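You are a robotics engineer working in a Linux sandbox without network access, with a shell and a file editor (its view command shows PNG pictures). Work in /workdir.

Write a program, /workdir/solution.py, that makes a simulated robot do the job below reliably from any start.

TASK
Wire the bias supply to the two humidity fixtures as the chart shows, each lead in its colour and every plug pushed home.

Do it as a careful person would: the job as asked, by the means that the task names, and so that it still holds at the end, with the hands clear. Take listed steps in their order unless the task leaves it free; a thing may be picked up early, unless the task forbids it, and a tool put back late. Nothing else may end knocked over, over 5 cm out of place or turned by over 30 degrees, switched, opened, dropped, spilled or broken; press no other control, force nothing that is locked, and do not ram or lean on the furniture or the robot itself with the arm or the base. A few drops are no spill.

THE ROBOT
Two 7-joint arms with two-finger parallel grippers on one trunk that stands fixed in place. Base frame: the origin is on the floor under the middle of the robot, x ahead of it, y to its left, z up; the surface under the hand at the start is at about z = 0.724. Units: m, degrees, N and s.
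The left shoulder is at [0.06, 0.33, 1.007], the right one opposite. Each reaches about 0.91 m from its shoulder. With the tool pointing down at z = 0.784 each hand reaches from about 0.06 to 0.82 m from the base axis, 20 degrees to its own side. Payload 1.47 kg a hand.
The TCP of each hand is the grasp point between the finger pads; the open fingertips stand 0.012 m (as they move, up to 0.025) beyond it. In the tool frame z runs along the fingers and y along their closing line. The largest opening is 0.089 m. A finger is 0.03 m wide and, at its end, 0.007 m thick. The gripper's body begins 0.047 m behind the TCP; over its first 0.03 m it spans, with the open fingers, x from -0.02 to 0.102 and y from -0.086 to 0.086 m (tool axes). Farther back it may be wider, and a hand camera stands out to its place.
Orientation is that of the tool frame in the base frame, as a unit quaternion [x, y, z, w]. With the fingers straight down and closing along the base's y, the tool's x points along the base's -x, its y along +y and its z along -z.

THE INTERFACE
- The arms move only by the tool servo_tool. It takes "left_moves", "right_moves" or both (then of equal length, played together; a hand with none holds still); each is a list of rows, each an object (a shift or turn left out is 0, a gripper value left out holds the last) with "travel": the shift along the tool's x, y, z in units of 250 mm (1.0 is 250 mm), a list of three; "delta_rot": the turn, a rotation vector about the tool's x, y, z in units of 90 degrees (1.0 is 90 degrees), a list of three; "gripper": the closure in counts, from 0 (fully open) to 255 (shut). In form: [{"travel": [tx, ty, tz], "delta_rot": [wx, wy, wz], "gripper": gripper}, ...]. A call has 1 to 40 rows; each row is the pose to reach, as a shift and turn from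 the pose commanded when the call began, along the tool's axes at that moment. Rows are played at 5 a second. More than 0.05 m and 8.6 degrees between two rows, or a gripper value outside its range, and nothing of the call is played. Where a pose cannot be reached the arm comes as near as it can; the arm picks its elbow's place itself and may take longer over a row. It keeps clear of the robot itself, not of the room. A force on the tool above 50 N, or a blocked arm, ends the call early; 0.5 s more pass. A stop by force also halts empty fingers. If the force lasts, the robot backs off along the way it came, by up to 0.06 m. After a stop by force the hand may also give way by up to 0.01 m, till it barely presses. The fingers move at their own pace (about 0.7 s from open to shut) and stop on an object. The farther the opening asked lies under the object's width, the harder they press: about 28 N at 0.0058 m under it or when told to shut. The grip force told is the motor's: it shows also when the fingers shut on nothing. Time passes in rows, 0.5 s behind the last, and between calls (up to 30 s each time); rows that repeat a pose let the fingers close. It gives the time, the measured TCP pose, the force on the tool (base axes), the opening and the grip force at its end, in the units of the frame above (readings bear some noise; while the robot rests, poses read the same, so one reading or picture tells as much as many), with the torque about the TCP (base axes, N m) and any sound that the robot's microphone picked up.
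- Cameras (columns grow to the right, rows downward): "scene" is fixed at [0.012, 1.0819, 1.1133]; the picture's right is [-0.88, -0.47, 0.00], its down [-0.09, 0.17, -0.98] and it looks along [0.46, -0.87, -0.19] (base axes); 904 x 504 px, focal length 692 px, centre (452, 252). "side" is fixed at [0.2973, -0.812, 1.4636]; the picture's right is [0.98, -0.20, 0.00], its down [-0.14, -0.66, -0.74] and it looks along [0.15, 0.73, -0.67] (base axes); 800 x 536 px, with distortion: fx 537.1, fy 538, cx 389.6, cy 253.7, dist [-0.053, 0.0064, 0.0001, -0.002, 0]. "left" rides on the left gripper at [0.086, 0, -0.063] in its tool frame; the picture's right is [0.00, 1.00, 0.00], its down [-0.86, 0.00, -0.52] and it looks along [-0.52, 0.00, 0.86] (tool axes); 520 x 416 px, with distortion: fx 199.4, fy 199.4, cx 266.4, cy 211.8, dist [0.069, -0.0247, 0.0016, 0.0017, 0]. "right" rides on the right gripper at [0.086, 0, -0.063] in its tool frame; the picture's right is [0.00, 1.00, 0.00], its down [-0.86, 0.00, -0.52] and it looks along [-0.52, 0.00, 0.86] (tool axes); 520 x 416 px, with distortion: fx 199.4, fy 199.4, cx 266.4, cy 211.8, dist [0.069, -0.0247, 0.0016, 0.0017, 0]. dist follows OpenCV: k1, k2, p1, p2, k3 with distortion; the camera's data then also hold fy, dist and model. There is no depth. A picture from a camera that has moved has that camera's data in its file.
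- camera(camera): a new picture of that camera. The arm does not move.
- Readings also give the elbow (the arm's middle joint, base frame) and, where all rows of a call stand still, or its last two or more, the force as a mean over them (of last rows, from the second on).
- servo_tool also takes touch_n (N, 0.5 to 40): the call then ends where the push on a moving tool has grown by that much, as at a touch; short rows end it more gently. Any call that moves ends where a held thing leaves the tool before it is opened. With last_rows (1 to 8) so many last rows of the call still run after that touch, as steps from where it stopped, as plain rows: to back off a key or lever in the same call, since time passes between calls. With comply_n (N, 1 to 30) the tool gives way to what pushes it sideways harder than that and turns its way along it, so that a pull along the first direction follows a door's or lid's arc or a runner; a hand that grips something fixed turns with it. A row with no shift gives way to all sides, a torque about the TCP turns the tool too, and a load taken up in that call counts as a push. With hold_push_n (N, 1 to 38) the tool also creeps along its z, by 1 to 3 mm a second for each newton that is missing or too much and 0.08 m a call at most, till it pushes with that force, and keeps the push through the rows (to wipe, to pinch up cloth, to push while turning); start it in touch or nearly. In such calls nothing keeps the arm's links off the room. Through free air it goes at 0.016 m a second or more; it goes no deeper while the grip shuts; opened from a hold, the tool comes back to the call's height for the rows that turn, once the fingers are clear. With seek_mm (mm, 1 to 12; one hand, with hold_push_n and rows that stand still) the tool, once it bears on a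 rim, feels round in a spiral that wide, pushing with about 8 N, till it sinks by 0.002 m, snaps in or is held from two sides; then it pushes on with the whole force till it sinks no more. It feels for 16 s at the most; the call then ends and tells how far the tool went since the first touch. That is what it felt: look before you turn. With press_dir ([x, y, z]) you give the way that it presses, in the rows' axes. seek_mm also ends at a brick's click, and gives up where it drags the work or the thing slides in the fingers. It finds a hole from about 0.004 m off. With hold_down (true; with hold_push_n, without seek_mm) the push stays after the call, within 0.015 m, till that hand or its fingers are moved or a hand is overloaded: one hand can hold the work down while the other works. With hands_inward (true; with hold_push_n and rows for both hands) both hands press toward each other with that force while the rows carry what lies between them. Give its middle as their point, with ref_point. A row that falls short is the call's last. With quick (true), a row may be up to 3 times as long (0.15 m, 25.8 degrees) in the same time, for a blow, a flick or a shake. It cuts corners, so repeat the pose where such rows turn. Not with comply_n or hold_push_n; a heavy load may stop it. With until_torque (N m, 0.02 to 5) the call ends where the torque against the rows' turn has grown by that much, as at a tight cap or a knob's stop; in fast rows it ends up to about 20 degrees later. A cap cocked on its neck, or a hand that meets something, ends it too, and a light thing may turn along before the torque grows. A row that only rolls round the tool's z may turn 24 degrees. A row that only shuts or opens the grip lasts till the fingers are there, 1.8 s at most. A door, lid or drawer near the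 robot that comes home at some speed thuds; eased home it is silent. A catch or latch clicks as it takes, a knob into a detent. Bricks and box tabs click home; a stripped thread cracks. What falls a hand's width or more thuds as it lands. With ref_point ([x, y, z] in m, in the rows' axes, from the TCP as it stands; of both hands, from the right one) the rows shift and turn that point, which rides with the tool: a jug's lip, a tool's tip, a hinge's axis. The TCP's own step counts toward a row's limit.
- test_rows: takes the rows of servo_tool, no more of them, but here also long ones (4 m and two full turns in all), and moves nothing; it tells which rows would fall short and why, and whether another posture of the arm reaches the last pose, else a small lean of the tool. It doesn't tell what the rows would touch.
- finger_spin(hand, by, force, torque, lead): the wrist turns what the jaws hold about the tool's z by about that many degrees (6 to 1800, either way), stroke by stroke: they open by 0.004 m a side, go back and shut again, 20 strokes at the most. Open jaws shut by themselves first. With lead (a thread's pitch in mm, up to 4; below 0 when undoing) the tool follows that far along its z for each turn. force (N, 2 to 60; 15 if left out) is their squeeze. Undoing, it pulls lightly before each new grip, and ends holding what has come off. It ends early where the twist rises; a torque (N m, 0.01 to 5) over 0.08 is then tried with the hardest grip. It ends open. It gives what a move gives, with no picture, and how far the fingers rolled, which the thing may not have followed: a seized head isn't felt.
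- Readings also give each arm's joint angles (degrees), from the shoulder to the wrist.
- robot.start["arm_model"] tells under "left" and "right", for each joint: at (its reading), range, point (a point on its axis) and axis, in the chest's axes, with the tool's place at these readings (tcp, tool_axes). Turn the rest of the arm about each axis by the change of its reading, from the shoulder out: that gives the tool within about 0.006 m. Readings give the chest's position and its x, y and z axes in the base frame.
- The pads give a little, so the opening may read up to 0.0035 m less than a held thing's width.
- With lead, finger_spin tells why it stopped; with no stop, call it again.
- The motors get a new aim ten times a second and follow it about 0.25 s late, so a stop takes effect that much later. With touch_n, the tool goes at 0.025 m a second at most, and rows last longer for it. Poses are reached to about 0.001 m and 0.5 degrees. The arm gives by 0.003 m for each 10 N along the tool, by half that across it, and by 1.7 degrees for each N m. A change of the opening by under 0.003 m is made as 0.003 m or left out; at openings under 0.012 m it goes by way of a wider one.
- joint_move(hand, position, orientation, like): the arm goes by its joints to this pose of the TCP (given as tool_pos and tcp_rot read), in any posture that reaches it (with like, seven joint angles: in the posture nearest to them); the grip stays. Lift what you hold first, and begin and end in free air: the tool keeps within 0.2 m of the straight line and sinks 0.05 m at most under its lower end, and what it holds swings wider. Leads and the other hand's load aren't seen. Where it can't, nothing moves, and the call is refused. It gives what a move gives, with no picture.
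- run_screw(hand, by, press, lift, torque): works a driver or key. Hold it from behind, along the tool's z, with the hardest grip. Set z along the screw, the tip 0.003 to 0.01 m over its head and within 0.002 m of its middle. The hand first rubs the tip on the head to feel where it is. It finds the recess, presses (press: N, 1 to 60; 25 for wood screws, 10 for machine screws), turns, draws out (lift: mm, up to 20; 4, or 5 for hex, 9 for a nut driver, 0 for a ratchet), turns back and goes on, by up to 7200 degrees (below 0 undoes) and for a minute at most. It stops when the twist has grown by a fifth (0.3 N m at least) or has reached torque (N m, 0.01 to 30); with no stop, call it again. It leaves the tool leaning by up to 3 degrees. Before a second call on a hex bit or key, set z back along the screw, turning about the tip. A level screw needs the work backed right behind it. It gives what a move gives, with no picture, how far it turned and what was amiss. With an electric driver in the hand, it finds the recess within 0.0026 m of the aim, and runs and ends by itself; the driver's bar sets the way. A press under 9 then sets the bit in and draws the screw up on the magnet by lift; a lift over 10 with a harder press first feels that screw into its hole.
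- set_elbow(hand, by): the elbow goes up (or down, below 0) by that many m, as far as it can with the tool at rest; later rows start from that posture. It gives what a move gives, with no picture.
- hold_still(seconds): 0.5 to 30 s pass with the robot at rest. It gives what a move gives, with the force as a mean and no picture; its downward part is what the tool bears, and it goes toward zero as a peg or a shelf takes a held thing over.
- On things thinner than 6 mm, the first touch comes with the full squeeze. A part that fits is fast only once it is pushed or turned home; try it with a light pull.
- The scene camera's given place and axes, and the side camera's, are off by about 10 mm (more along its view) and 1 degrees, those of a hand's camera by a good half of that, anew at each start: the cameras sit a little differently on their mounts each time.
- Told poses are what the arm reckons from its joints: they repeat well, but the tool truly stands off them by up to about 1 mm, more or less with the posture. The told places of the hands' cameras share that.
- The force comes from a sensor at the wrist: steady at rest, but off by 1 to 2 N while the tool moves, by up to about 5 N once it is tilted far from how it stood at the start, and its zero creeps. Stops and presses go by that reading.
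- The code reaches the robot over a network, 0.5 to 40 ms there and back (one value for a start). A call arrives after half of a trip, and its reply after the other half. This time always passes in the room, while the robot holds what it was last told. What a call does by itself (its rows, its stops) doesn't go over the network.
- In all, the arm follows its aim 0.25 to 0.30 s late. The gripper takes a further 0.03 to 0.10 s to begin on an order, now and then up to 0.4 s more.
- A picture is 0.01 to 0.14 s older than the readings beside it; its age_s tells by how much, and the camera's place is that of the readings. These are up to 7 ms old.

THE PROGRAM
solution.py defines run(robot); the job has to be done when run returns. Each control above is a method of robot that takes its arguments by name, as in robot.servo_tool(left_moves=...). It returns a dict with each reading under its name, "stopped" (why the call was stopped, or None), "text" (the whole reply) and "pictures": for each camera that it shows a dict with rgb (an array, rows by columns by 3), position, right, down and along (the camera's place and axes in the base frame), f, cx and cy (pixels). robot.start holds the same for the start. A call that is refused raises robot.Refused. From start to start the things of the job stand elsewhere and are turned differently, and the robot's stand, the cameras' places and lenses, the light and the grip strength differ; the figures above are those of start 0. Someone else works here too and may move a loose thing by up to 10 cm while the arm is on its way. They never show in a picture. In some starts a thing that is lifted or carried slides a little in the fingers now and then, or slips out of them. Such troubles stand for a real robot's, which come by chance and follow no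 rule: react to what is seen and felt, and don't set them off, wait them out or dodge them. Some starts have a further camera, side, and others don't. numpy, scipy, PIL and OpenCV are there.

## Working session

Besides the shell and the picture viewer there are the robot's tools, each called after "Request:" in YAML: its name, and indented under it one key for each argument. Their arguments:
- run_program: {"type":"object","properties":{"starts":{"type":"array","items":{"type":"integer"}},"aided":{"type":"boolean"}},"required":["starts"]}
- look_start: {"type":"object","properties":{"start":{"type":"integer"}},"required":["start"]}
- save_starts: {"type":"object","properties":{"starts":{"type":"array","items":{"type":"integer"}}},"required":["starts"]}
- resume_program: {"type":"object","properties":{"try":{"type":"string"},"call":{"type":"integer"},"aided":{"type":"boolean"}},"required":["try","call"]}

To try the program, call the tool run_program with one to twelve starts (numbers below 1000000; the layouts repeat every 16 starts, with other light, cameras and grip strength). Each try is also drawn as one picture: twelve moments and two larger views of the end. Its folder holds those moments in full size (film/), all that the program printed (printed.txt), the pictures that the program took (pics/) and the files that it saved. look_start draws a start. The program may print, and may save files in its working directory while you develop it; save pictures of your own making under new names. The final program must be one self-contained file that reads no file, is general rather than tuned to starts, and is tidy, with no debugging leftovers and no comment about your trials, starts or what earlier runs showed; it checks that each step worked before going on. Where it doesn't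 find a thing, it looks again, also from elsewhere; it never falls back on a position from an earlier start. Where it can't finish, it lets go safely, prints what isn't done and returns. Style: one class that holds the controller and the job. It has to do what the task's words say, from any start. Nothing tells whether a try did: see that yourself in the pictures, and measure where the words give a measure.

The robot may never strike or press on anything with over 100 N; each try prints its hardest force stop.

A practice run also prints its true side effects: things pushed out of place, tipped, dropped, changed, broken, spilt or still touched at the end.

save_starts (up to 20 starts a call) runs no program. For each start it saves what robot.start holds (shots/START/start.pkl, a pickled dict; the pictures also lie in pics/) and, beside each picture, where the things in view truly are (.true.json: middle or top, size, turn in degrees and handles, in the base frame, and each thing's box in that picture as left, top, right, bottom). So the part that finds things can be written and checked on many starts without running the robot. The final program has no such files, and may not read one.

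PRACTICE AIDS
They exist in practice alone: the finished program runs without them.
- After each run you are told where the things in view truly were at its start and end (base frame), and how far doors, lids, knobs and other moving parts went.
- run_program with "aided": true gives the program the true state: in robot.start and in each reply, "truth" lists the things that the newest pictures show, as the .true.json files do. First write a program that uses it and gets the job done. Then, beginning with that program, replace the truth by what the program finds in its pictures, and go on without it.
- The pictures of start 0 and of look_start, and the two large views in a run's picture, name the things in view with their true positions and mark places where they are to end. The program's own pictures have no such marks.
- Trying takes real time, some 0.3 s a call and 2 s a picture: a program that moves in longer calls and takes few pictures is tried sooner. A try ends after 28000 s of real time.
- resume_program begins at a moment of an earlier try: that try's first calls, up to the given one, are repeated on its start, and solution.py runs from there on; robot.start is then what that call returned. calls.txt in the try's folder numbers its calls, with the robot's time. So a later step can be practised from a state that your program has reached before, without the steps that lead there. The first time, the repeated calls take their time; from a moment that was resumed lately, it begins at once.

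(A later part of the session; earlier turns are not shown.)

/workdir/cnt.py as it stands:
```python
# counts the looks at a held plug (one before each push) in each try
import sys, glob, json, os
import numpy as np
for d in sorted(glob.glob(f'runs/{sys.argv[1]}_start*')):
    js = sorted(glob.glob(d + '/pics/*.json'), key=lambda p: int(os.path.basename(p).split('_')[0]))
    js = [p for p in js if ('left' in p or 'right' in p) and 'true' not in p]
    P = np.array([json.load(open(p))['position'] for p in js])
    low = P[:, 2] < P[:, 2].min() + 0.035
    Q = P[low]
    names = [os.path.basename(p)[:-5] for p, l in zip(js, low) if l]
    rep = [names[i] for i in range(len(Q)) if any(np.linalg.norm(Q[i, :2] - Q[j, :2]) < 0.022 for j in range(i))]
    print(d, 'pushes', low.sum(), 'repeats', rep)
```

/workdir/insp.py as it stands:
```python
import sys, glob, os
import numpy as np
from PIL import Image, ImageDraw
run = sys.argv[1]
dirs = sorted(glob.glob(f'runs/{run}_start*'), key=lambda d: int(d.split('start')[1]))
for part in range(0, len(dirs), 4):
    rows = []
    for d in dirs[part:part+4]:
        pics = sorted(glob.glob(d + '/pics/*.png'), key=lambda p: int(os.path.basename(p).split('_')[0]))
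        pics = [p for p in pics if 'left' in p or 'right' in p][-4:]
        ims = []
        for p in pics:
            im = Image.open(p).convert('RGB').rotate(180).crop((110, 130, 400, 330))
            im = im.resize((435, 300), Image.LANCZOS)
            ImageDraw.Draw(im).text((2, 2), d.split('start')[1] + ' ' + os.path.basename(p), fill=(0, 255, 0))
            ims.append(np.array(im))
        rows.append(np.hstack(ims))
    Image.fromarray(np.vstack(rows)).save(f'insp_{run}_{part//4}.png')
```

View /workdir/insp_029_0.png

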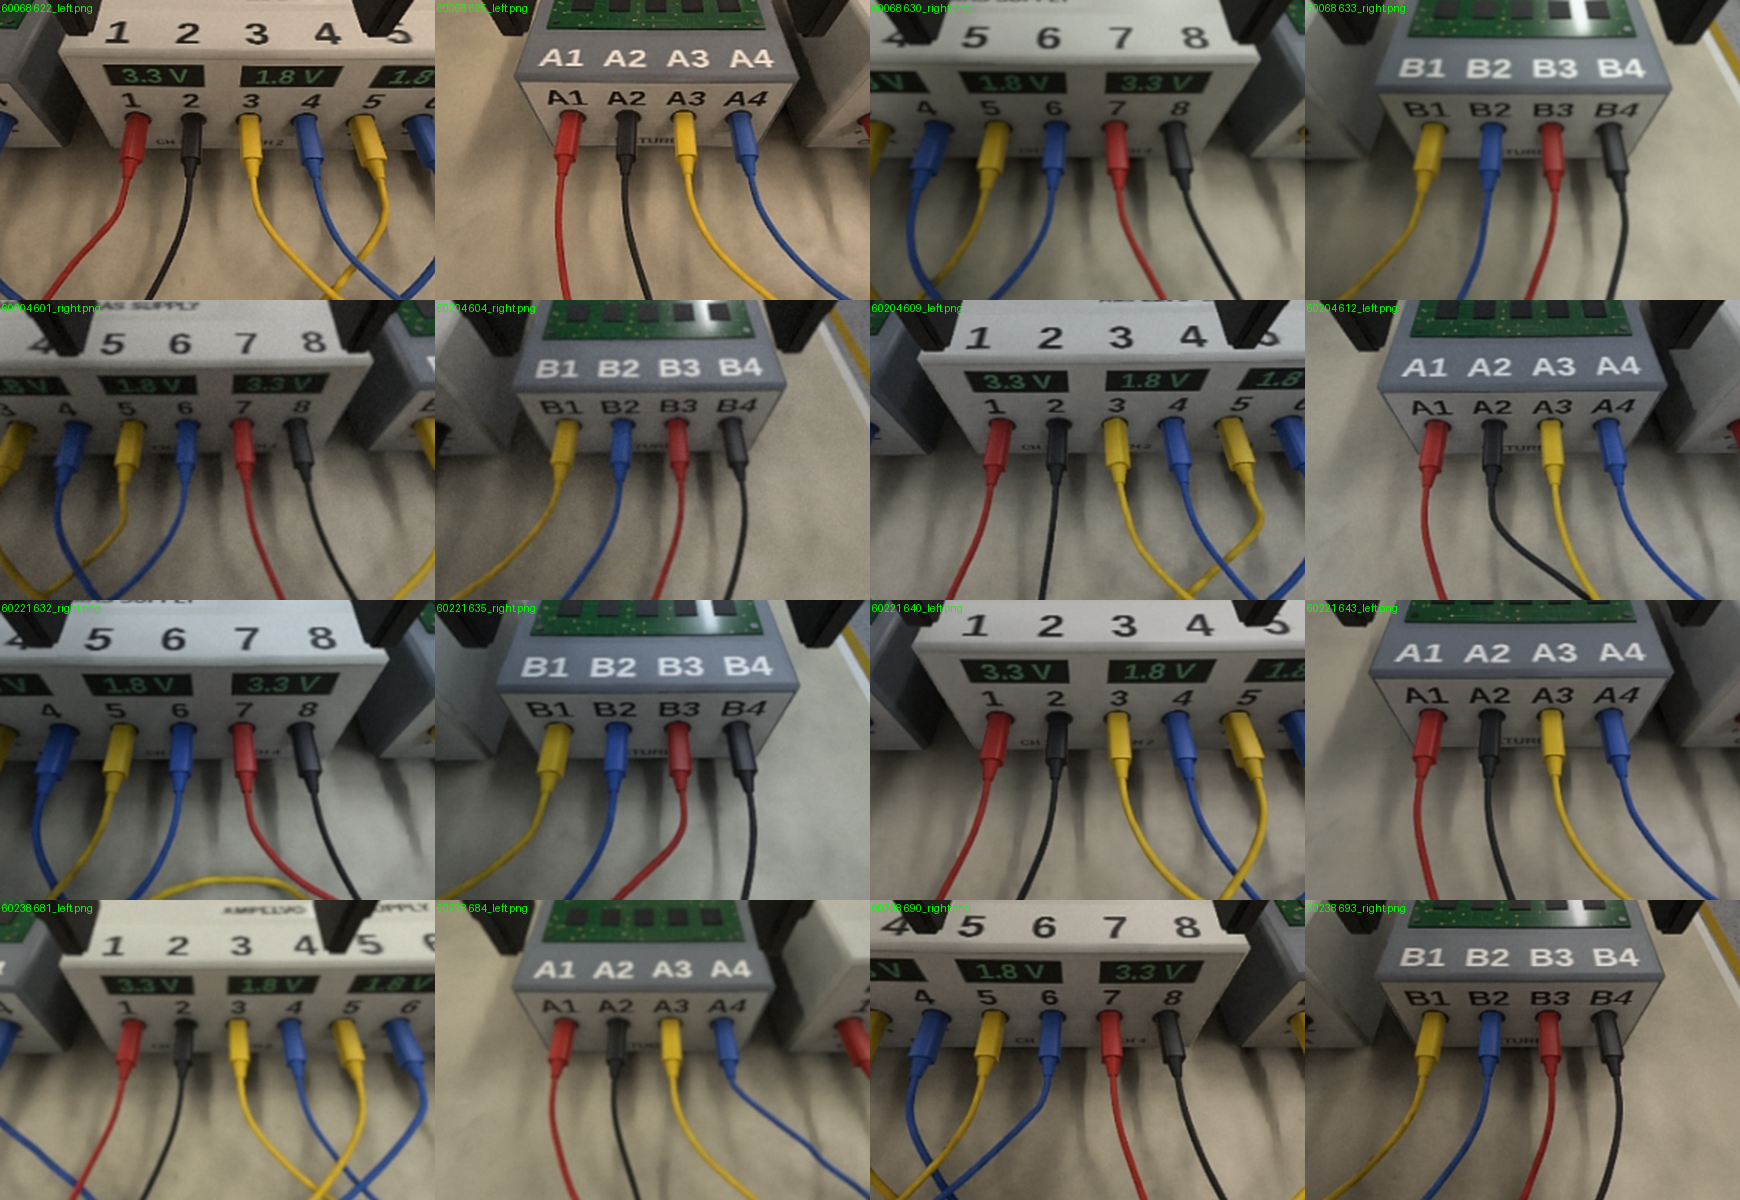

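View /workdir/insp_029_1.png

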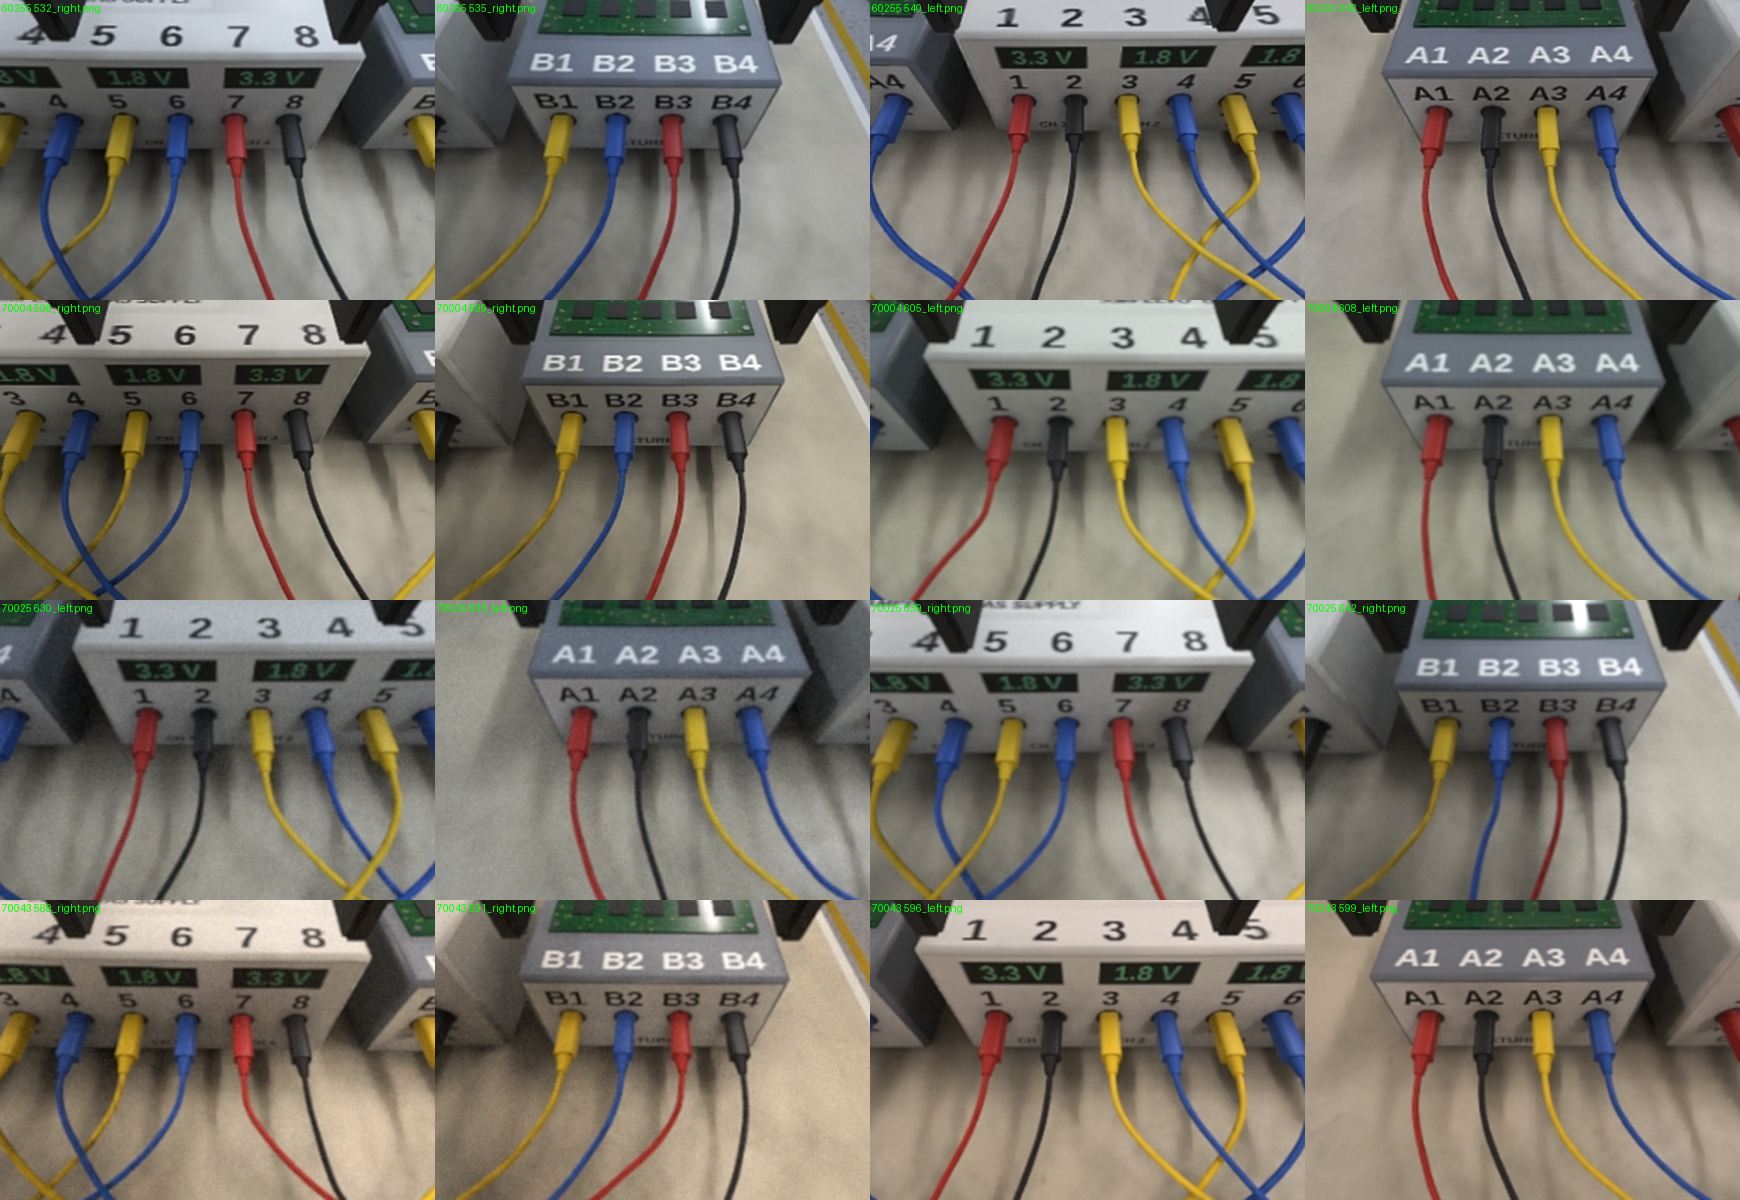

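View /workdir/insp_029_2.png

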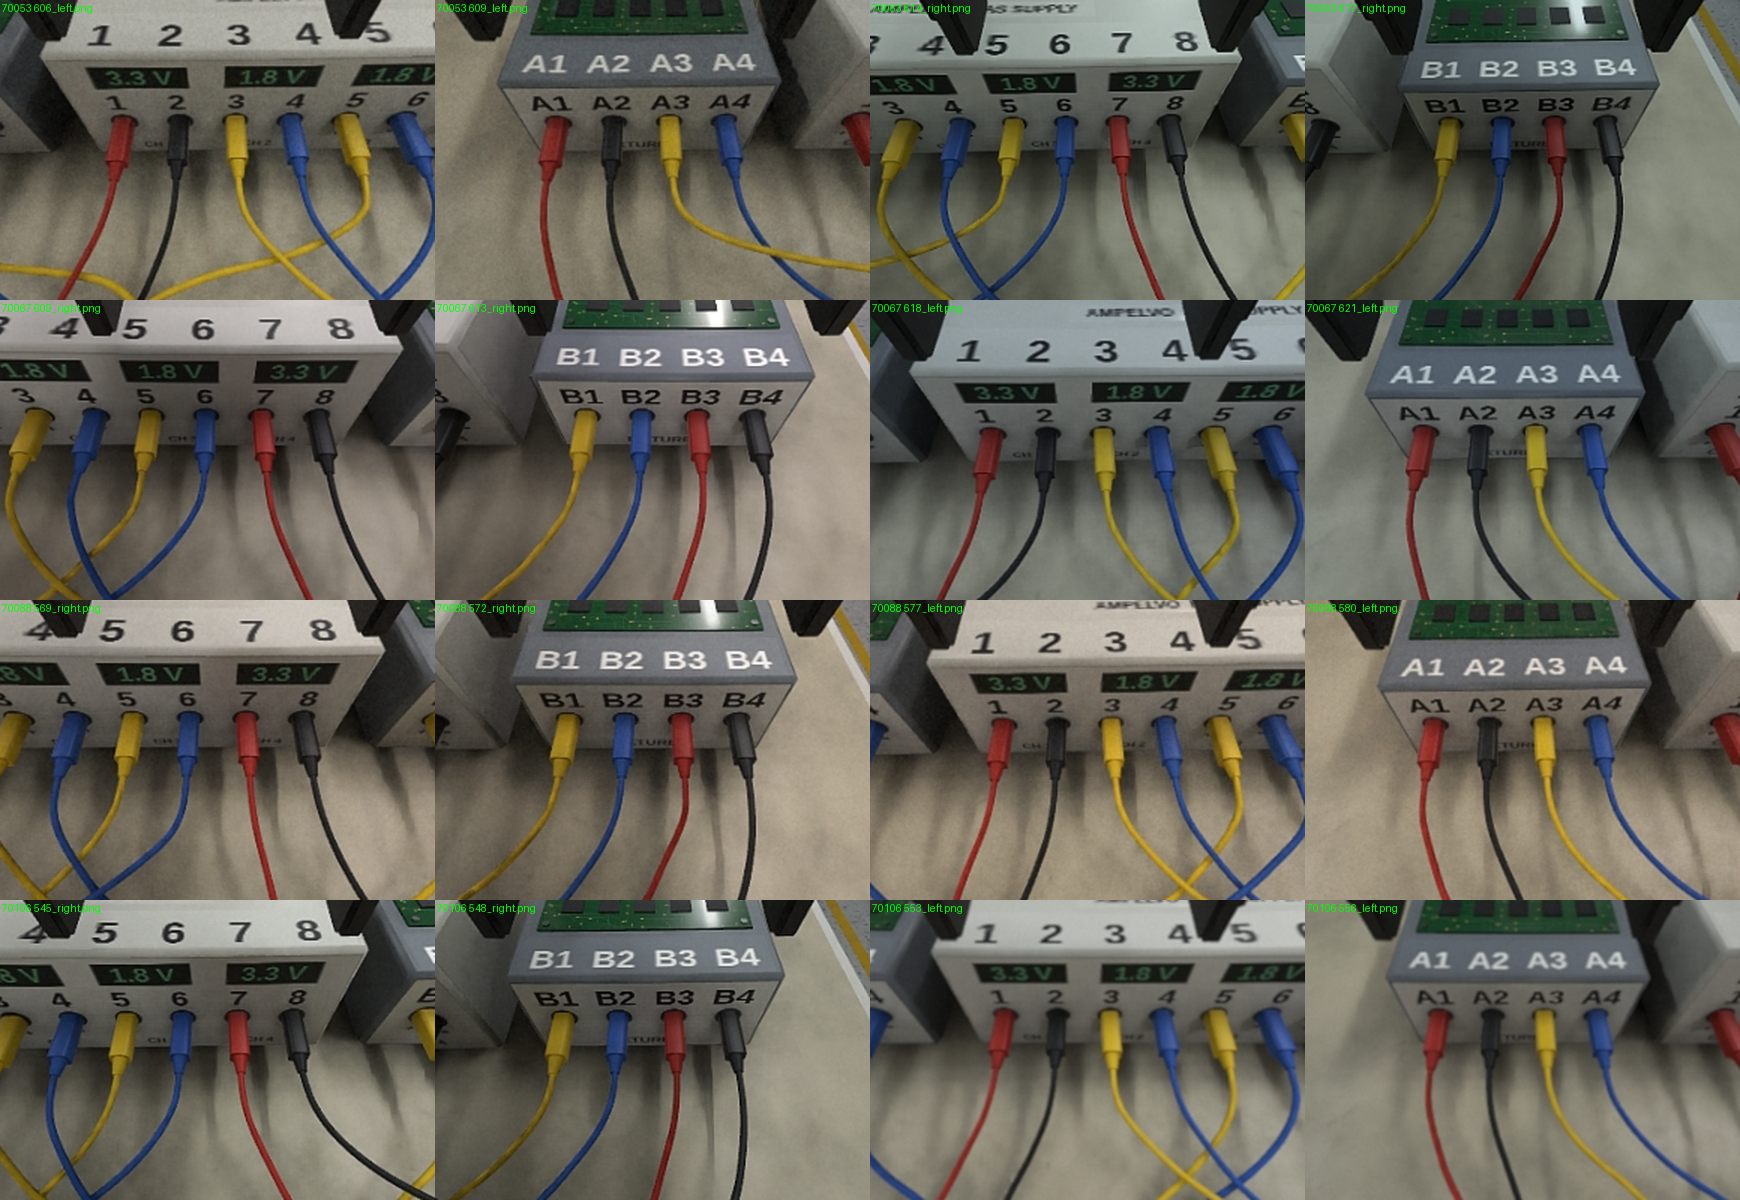

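Request:
run_program:
  starts: [80000,80017,80034,80054,80071]

```text
start 80000: the program ran to its end; ended at 938 s after 538 calls; force stops 0; side effects: none; picture: runs/030_start80000/film.png
truly, at the start (base frame, m): red test lead middle [0.413, 0.196, 0.723]; red banana plug middle [0.487, 0.292, 0.727], turned -51.0 degrees; red banana plug middle [0.522, 0.248, 0.727], turned -51.0 degrees; black test lead middle [0.39, 0.093, 0.724]; black banana plug middle [0.519, 0.084, 0.727], turned -99.0 degrees; black banana plug middle [0.498, 0.032, 0.727], turned -106.0 degrees; yellow test lead middle [0.37, 0.13, 0.725]; yellow banana plug middle [0.483, 0.175, 0.727], turned -74.0 degrees; yellow banana plug middle [0.494, 0.137, 0.727], turned -79.0 degrees; blue test lead middle [0.416, -0.044, 0.723]; blue banana plug middle [0.531, -0.005, 0.727], turned -85.0 degrees; blue banana plug middle [0.536, -0.061, 0.727], turned -85.0 degrees; yellow test lead middle [0.494, -0.391, 0.723]; yellow banana plug middle [0.593, -0.322, 0.727], turned -69.0 degrees; yellow banana plug middle [0.613, -0.374, 0.727], turned -69.0 degrees; blue test lead middle [0.408, -0.278, 0.723]
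truly, at the end (base frame, m): red test lead middle [0.486, 0.125, 0.743]; red banana plug middle [0.578, 0.234, 0.763], turned -82.0 degrees; red banana plug middle [0.604, 0.043, 0.763], turned -83.0 degrees; black test lead middle [0.549, 0.066, 0.75]; black banana plug middle [0.583, 0.198, 0.763], turned -82.0 degrees; black banana plug middle [0.609, 0.007, 0.762], turned -83.0 degrees; yellow test lead middle [0.56, 0.013, 0.757]; yellow banana plug middle [0.588, 0.162, 0.763], turned 99.0 degrees; yellow banana plug middle [0.623, -0.1, 0.763], turned -83.0 degrees; blue test lead middle [0.527, -0.018, 0.737]; blue banana plug middle [0.592, 0.127, 0.763], turned -82.0 degrees; blue banana plug middle [0.628, -0.136, 0.762], turned -82.0 degrees; yellow test lead middle [0.568, -0.166, 0.756]; yellow banana plug middle [0.614, -0.029, 0.763], turned -82.0 degrees; yellow banana plug middle [0.649, -0.291, 0.763], turned -83.0 degrees; blue test lead middle [0.537, -0.209, 0.74]

start 80017: the program ran to its end; ended at 705 s after 440 calls; force stops 0; side effects: none; picture: runs/030_start80017/film.png
truly, at the start (base frame, m): red test lead middle [0.388, 0.206, 0.73]; red banana plug middle [0.465, 0.3, 0.734], turned -52.0 degrees; red banana plug middle [0.498, 0.255, 0.734], turned -53.0 degrees; black test lead middle [0.429, -0.008, 0.73]; black banana plug middle [0.522, 0.067, 0.734], turned -76.0 degrees; black banana plug middle [0.557, 0.022, 0.734], turned -61.0 degrees; yellow test lead middle [0.316, 0.108, 0.73]; yellow banana plug middle [0.43, 0.157, 0.734], turned -73.0 degrees; yellow banana plug middle [0.438, 0.109, 0.734], turned -81.0 degrees; blue test lead middle [0.418, -0.05, 0.732]; blue banana plug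 middle [0.539, -0.042, 0.734], turned -96.0 degrees; blue banana plug middle [0.53, -0.09, 0.734], turned -98.0 degrees; yellow test lead middle [0.405, -0.395, 0.73]; yellow banana plug middle [0.507, -0.332, 0.734], turned -72.0 degrees; yellow banana plug middle [0.525, -0.385, 0.734], turned -72.0 degrees; blue test lead middle [0.42, -0.245, 0.73]
truly, at the end (base frame, m): red test lead middle [0.487, 0.115, 0.751]; red banana plug middle [0.589, 0.217, 0.77], turned -87.0 degrees; red banana plug middle [0.599, 0.024, 0.77], turned -87.0 degrees; black test lead middle [0.483, 0.078, 0.746]; black banana plug middle [0.591, 0.181, 0.77], turned -87.0 degrees; black banana plug middle [0.601, -0.012, 0.77], turned -87.0 degrees; yellow test lead middle [0.504, 0.008, 0.75]; yellow banana plug middle [0.593, 0.145, 0.77], turned -87.0 degrees; yellow banana plug middle [0.606, -0.119, 0.77], turned -87.0 degrees; blue test lead middle [0.51, -0.028, 0.748]; blue banana plug middle [0.595, 0.109, 0.77], turned -87.0 degrees; blue banana plug middle [0.608, -0.155, 0.77], turned -87.0 degrees; yellow test lead middle [0.518, -0.185, 0.752]; yellow banana plug middle [0.603, -0.048, 0.77], turned -87.0 degrees; yellow banana plug middle [0.616, -0.312, 0.77], turned -87.0 degrees; blue test lead middle [0.511, -0.22, 0.748]

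start 80034: the program ran to its end; ended at 738 s after 470 calls; force stops 0; side effects: none; picture: runs/030_start80034/film.png
truly, at the start (base frame, m): red test lead middle [0.376, 0.308, 0.722]; red banana plug middle [0.497, 0.308, 0.726], turned -103.0 degrees; red banana plug middle [0.484, 0.254, 0.726], turned -104.0 degrees; black test lead middle [0.325, 0.092, 0.722]; black banana plug middle [0.449, 0.121, 0.726], turned -89.0 degrees; black banana plug middle [0.45, 0.065, 0.726], turned -89.0 degrees; yellow test lead middle [0.278, 0.186, 0.722]; yellow banana plug middle [0.399, 0.212, 0.726], turned -91.0 degrees; yellow banana plug middle [0.399, 0.156, 0.726], turned -91.0 degrees; blue test lead middle [0.358, -0.046, 0.722]; blue banana plug middle [0.472, -0.005, 0.726], turned -84.0 degrees; blue banana plug middle [0.479, -0.061, 0.726], turned -84.0 degrees; yellow test lead middle [0.313, -0.355, 0.723]; yellow banana plug middle [0.418, -0.291, 0.726], turned -73.0 degrees; yellow banana plug middle [0.431, -0.347, 0.726], turned -72.0 degrees; blue test lead middle [0.396, -0.296, 0.722]
truly, at the end (base frame, m): red test lead middle [0.436, 0.145, 0.743]; red banana plug middle [0.534, 0.252, 0.762], turned -85.0 degrees; red banana plug middle [0.551, 0.059, 0.762], turned -85.0 degrees; black test lead middle [0.434, 0.109, 0.737]; black banana plug middle [0.537, 0.216, 0.762], turned -85.0 degrees; black banana plug middle [0.554, 0.024, 0.762], turned -85.0 degrees; yellow test lead middle [0.457, 0.039, 0.742]; yellow banana plug middle [0.54, 0.18, 0.762], turned -85.0 degrees; yellow banana plug middle [0.564, -0.084, 0.762], turned -85.0 degrees; blue test lead middle [0.464, 0.004, 0.741]; blue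 banana plug middle [0.543, 0.144, 0.761], turned -85.0 degrees; blue banana plug middle [0.567, -0.12, 0.762], turned -85.0 degrees; yellow test lead middle [0.479, -0.153, 0.745]; yellow banana plug middle [0.558, -0.012, 0.762], turned -85.0 degrees; yellow banana plug middle [0.582, -0.276, 0.762], turned -85.0 degrees; blue test lead middle [0.473, -0.189, 0.74]

start 80054: the program ran to its end; ended at 903 s after 544 calls; force stops 0; side effects: none; picture: runs/030_start80054/film.png
truly, at the start (base frame, m): red test lead middle [0.484, 0.283, 0.723]; red banana plug middle [0.6, 0.249, 0.727], turned -120.0 degrees; red banana plug middle [0.573, 0.201, 0.727], turned -120.0 degrees; black test lead middle [0.409, 0.048, 0.724]; black banana plug middle [0.536, 0.032, 0.727], turned -109.0 degrees; black banana plug middle [0.517, -0.02, 0.727], turned -109.0 degrees; yellow test lead middle [0.474, 0.079, 0.724]; yellow banana plug middle [0.592, 0.116, 0.727], turned -85.0 degrees; yellow banana plug middle [0.597, 0.061, 0.727], turned -85.0 degrees; blue test lead middle [0.44, -0.053, 0.723]; blue banana plug middle [0.56, -0.068, 0.727], turned -111.0 degrees; blue banana plug middle [0.54, -0.121, 0.727], turned -111.0 degrees; yellow test lead middle [0.302, -0.341, 0.723]; yellow banana plug middle [0.422, -0.36, 0.727], turned -113.0 degrees; yellow banana plug middle [0.4, -0.412, 0.727], turned -113.0 degrees; blue test lead middle [0.338, -0.242, 0.724]
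truly, at the end (base frame, m): red test lead middle [0.536, 0.073, 0.742]; red banana plug middle [0.662, 0.146, 0.763], turned -103.0 degrees; red banana plug middle [0.619, -0.042, 0.763], turned -103.0 degrees; black test lead middle [0.523, 0.041, 0.738]; black banana plug middle [0.654, 0.111, 0.763], turned -103.0 degrees; black banana plug middle [0.611, -0.077, 0.763], turned -103.0 degrees; yellow test lead middle [0.537, -0.038, 0.756]; yellow banana plug middle [0.587, -0.182, 0.763], turned -103.0 degrees; yellow banana plug middle [0.646, 0.076, 0.763], turned -103.0 degrees; blue test lead middle [0.52, -0.067, 0.743]; blue banana plug middle [0.638, 0.041, 0.763], turned -103.0 degrees; blue banana plug middle [0.579, -0.218, 0.763], turned -103.0 degrees; yellow test lead middle [0.484, -0.222, 0.745]; yellow banana plug middle [0.603, -0.112, 0.763], turned -103.0 degrees; yellow banana plug middle [0.544, -0.371, 0.763], turned -103.0 degrees; blue test lead middle [0.471, -0.254, 0.738]

start 80071: the program ran to its end; ended at 812 s after 477 calls; force stops 0; side effects: none; picture: runs/030_start80071/film.png
truly, at the start (base frame, m): red test lead middle [0.389, 0.204, 0.717]; red banana plug middle [0.504, 0.24, 0.721], turned -86.0 degrees; red banana plug middle [0.508, 0.184, 0.721], turned -86.0 degrees; black test lead middle [0.463, 0.074, 0.717]; black banana plug middle [0.586, 0.043, 0.721], turned -117.0 degrees; black banana plug middle [0.561, -0.007, 0.721], turned -117.0 degrees; yellow test lead middle [0.469, 0.204, 0.721]; yellow banana plug middle [0.576, 0.146, 0.721], turned -132.0 degrees; yellow banana plug middle [0.538, 0.104, 0.721], turned -132.0 degrees; blue test lead middle [0.393, -0.079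, 0.717]; blue banana plug middle [0.513, -0.061, 0.721], turned -95.0 degrees; blue banana plug middle [0.508, -0.116, 0.721], turned -95.0 degrees; yellow test lead middle [0.382, -0.34, 0.717]; yellow banana plug middle [0.502, -0.354, 0.721], turned -110.0 degrees; yellow banana plug middle [0.483, -0.406, 0.721], turned -110.0 degrees; blue test lead middle [0.344, -0.226, 0.717]
truly, at the end (base frame, m): red test lead middle [0.53, 0.089, 0.738]; red banana plug middle [0.652, 0.164, 0.757], turned -100.0 degrees; red banana plug middle [0.617, -0.026, 0.756], turned -100.0 degrees; black test lead middle [0.518, 0.054, 0.732]; black banana plug middle [0.646, 0.129, 0.757], turned -100.0 degrees; black banana plug middle [0.611, -0.061, 0.757], turned -101.0 degrees; yellow test lead middle [0.521, -0.02, 0.736]; yellow banana plug middle [0.639, 0.093, 0.757], turned -100.0 degrees; yellow banana plug middle [0.591, -0.167, 0.757], turned -100.0 degrees; blue test lead middle [0.519, -0.056, 0.736]; blue banana plug middle [0.633, 0.058, 0.757], turned -100.0 degrees; blue banana plug middle [0.585, -0.203, 0.757], turned -101.0 degrees; yellow test lead middle [0.491, -0.21, 0.739]; yellow banana plug middle [0.604, -0.097, 0.757], turned -100.0 degrees; yellow banana plug middle [0.557, -0.357, 0.757], turned -100.0 degrees; blue test lead middle [0.477, -0.243, 0.733]
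```

```bash
cd /workdir && for d in runs/030_*; do echo "== $d: $(cat $d/printed.txt)"; done; python insp.py 030; python cnt.py 030; cmp solution.py runs/030_start80071/solution.py && echo "solution.py is the one that ran"
python - <<'EOF'
from PIL import Image
import numpy as np
Image.fromarray(np.vstack([np.array(Image.open(f'/workdir/insp_030_{k}.png')) for k in (0,1)])).save('/workdir/insp_030_all.png')
EOF
for s in 60204 60221 60238 60255 70004 70025 70043 70053 70067 70088 70106 80000 80017 80034 80054 80071; do ls -d runs/*_start$s | wc -l; done | tr '\n' ' '; grep -n -E 'open\(|truth|pickle|imwrite|\.save' solution.py
```

```text
== runs/030_start80000: 
== runs/030_start80017: 
== runs/030_start80034: 
== runs/030_start80054: 
== runs/030_start80071: 
runs/030_start80000 pushes 17 repeats ['262_left']
runs/030_start80017 pushes 16 repeats []
runs/030_start80034 pushes 19 repeats ['178_left', '444_left']
runs/030_start80054 pushes 17 repeats ['428_right']
runs/030_start80071 pushes 16 repeats []
solution.py is the one that ran
1 1 1 1 1 1 1 1 1 1 1 1 1 1 1 1 
```

View /workdir/insp_030_all.png

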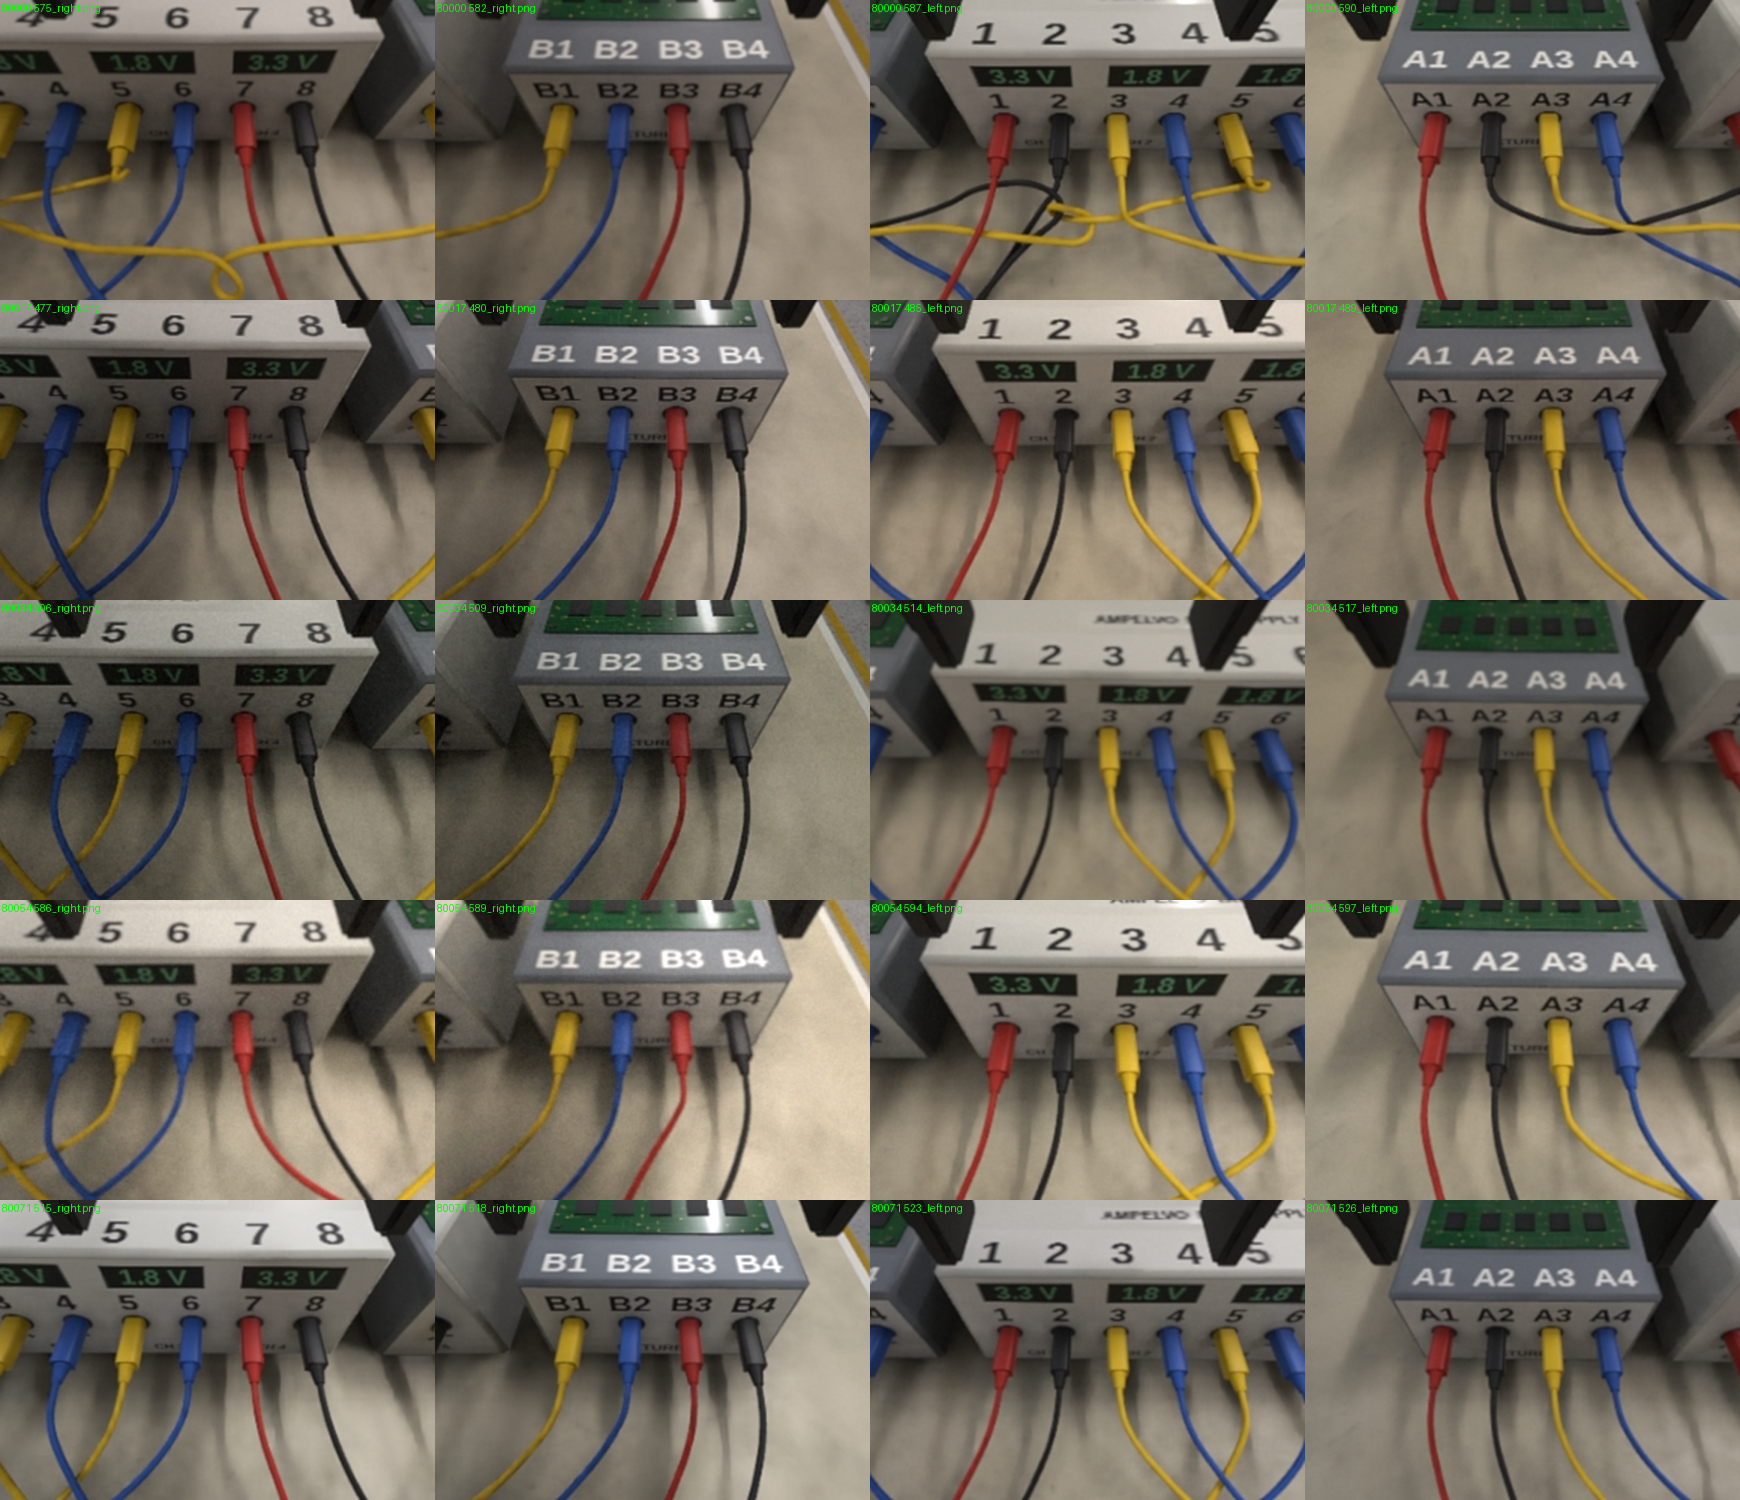

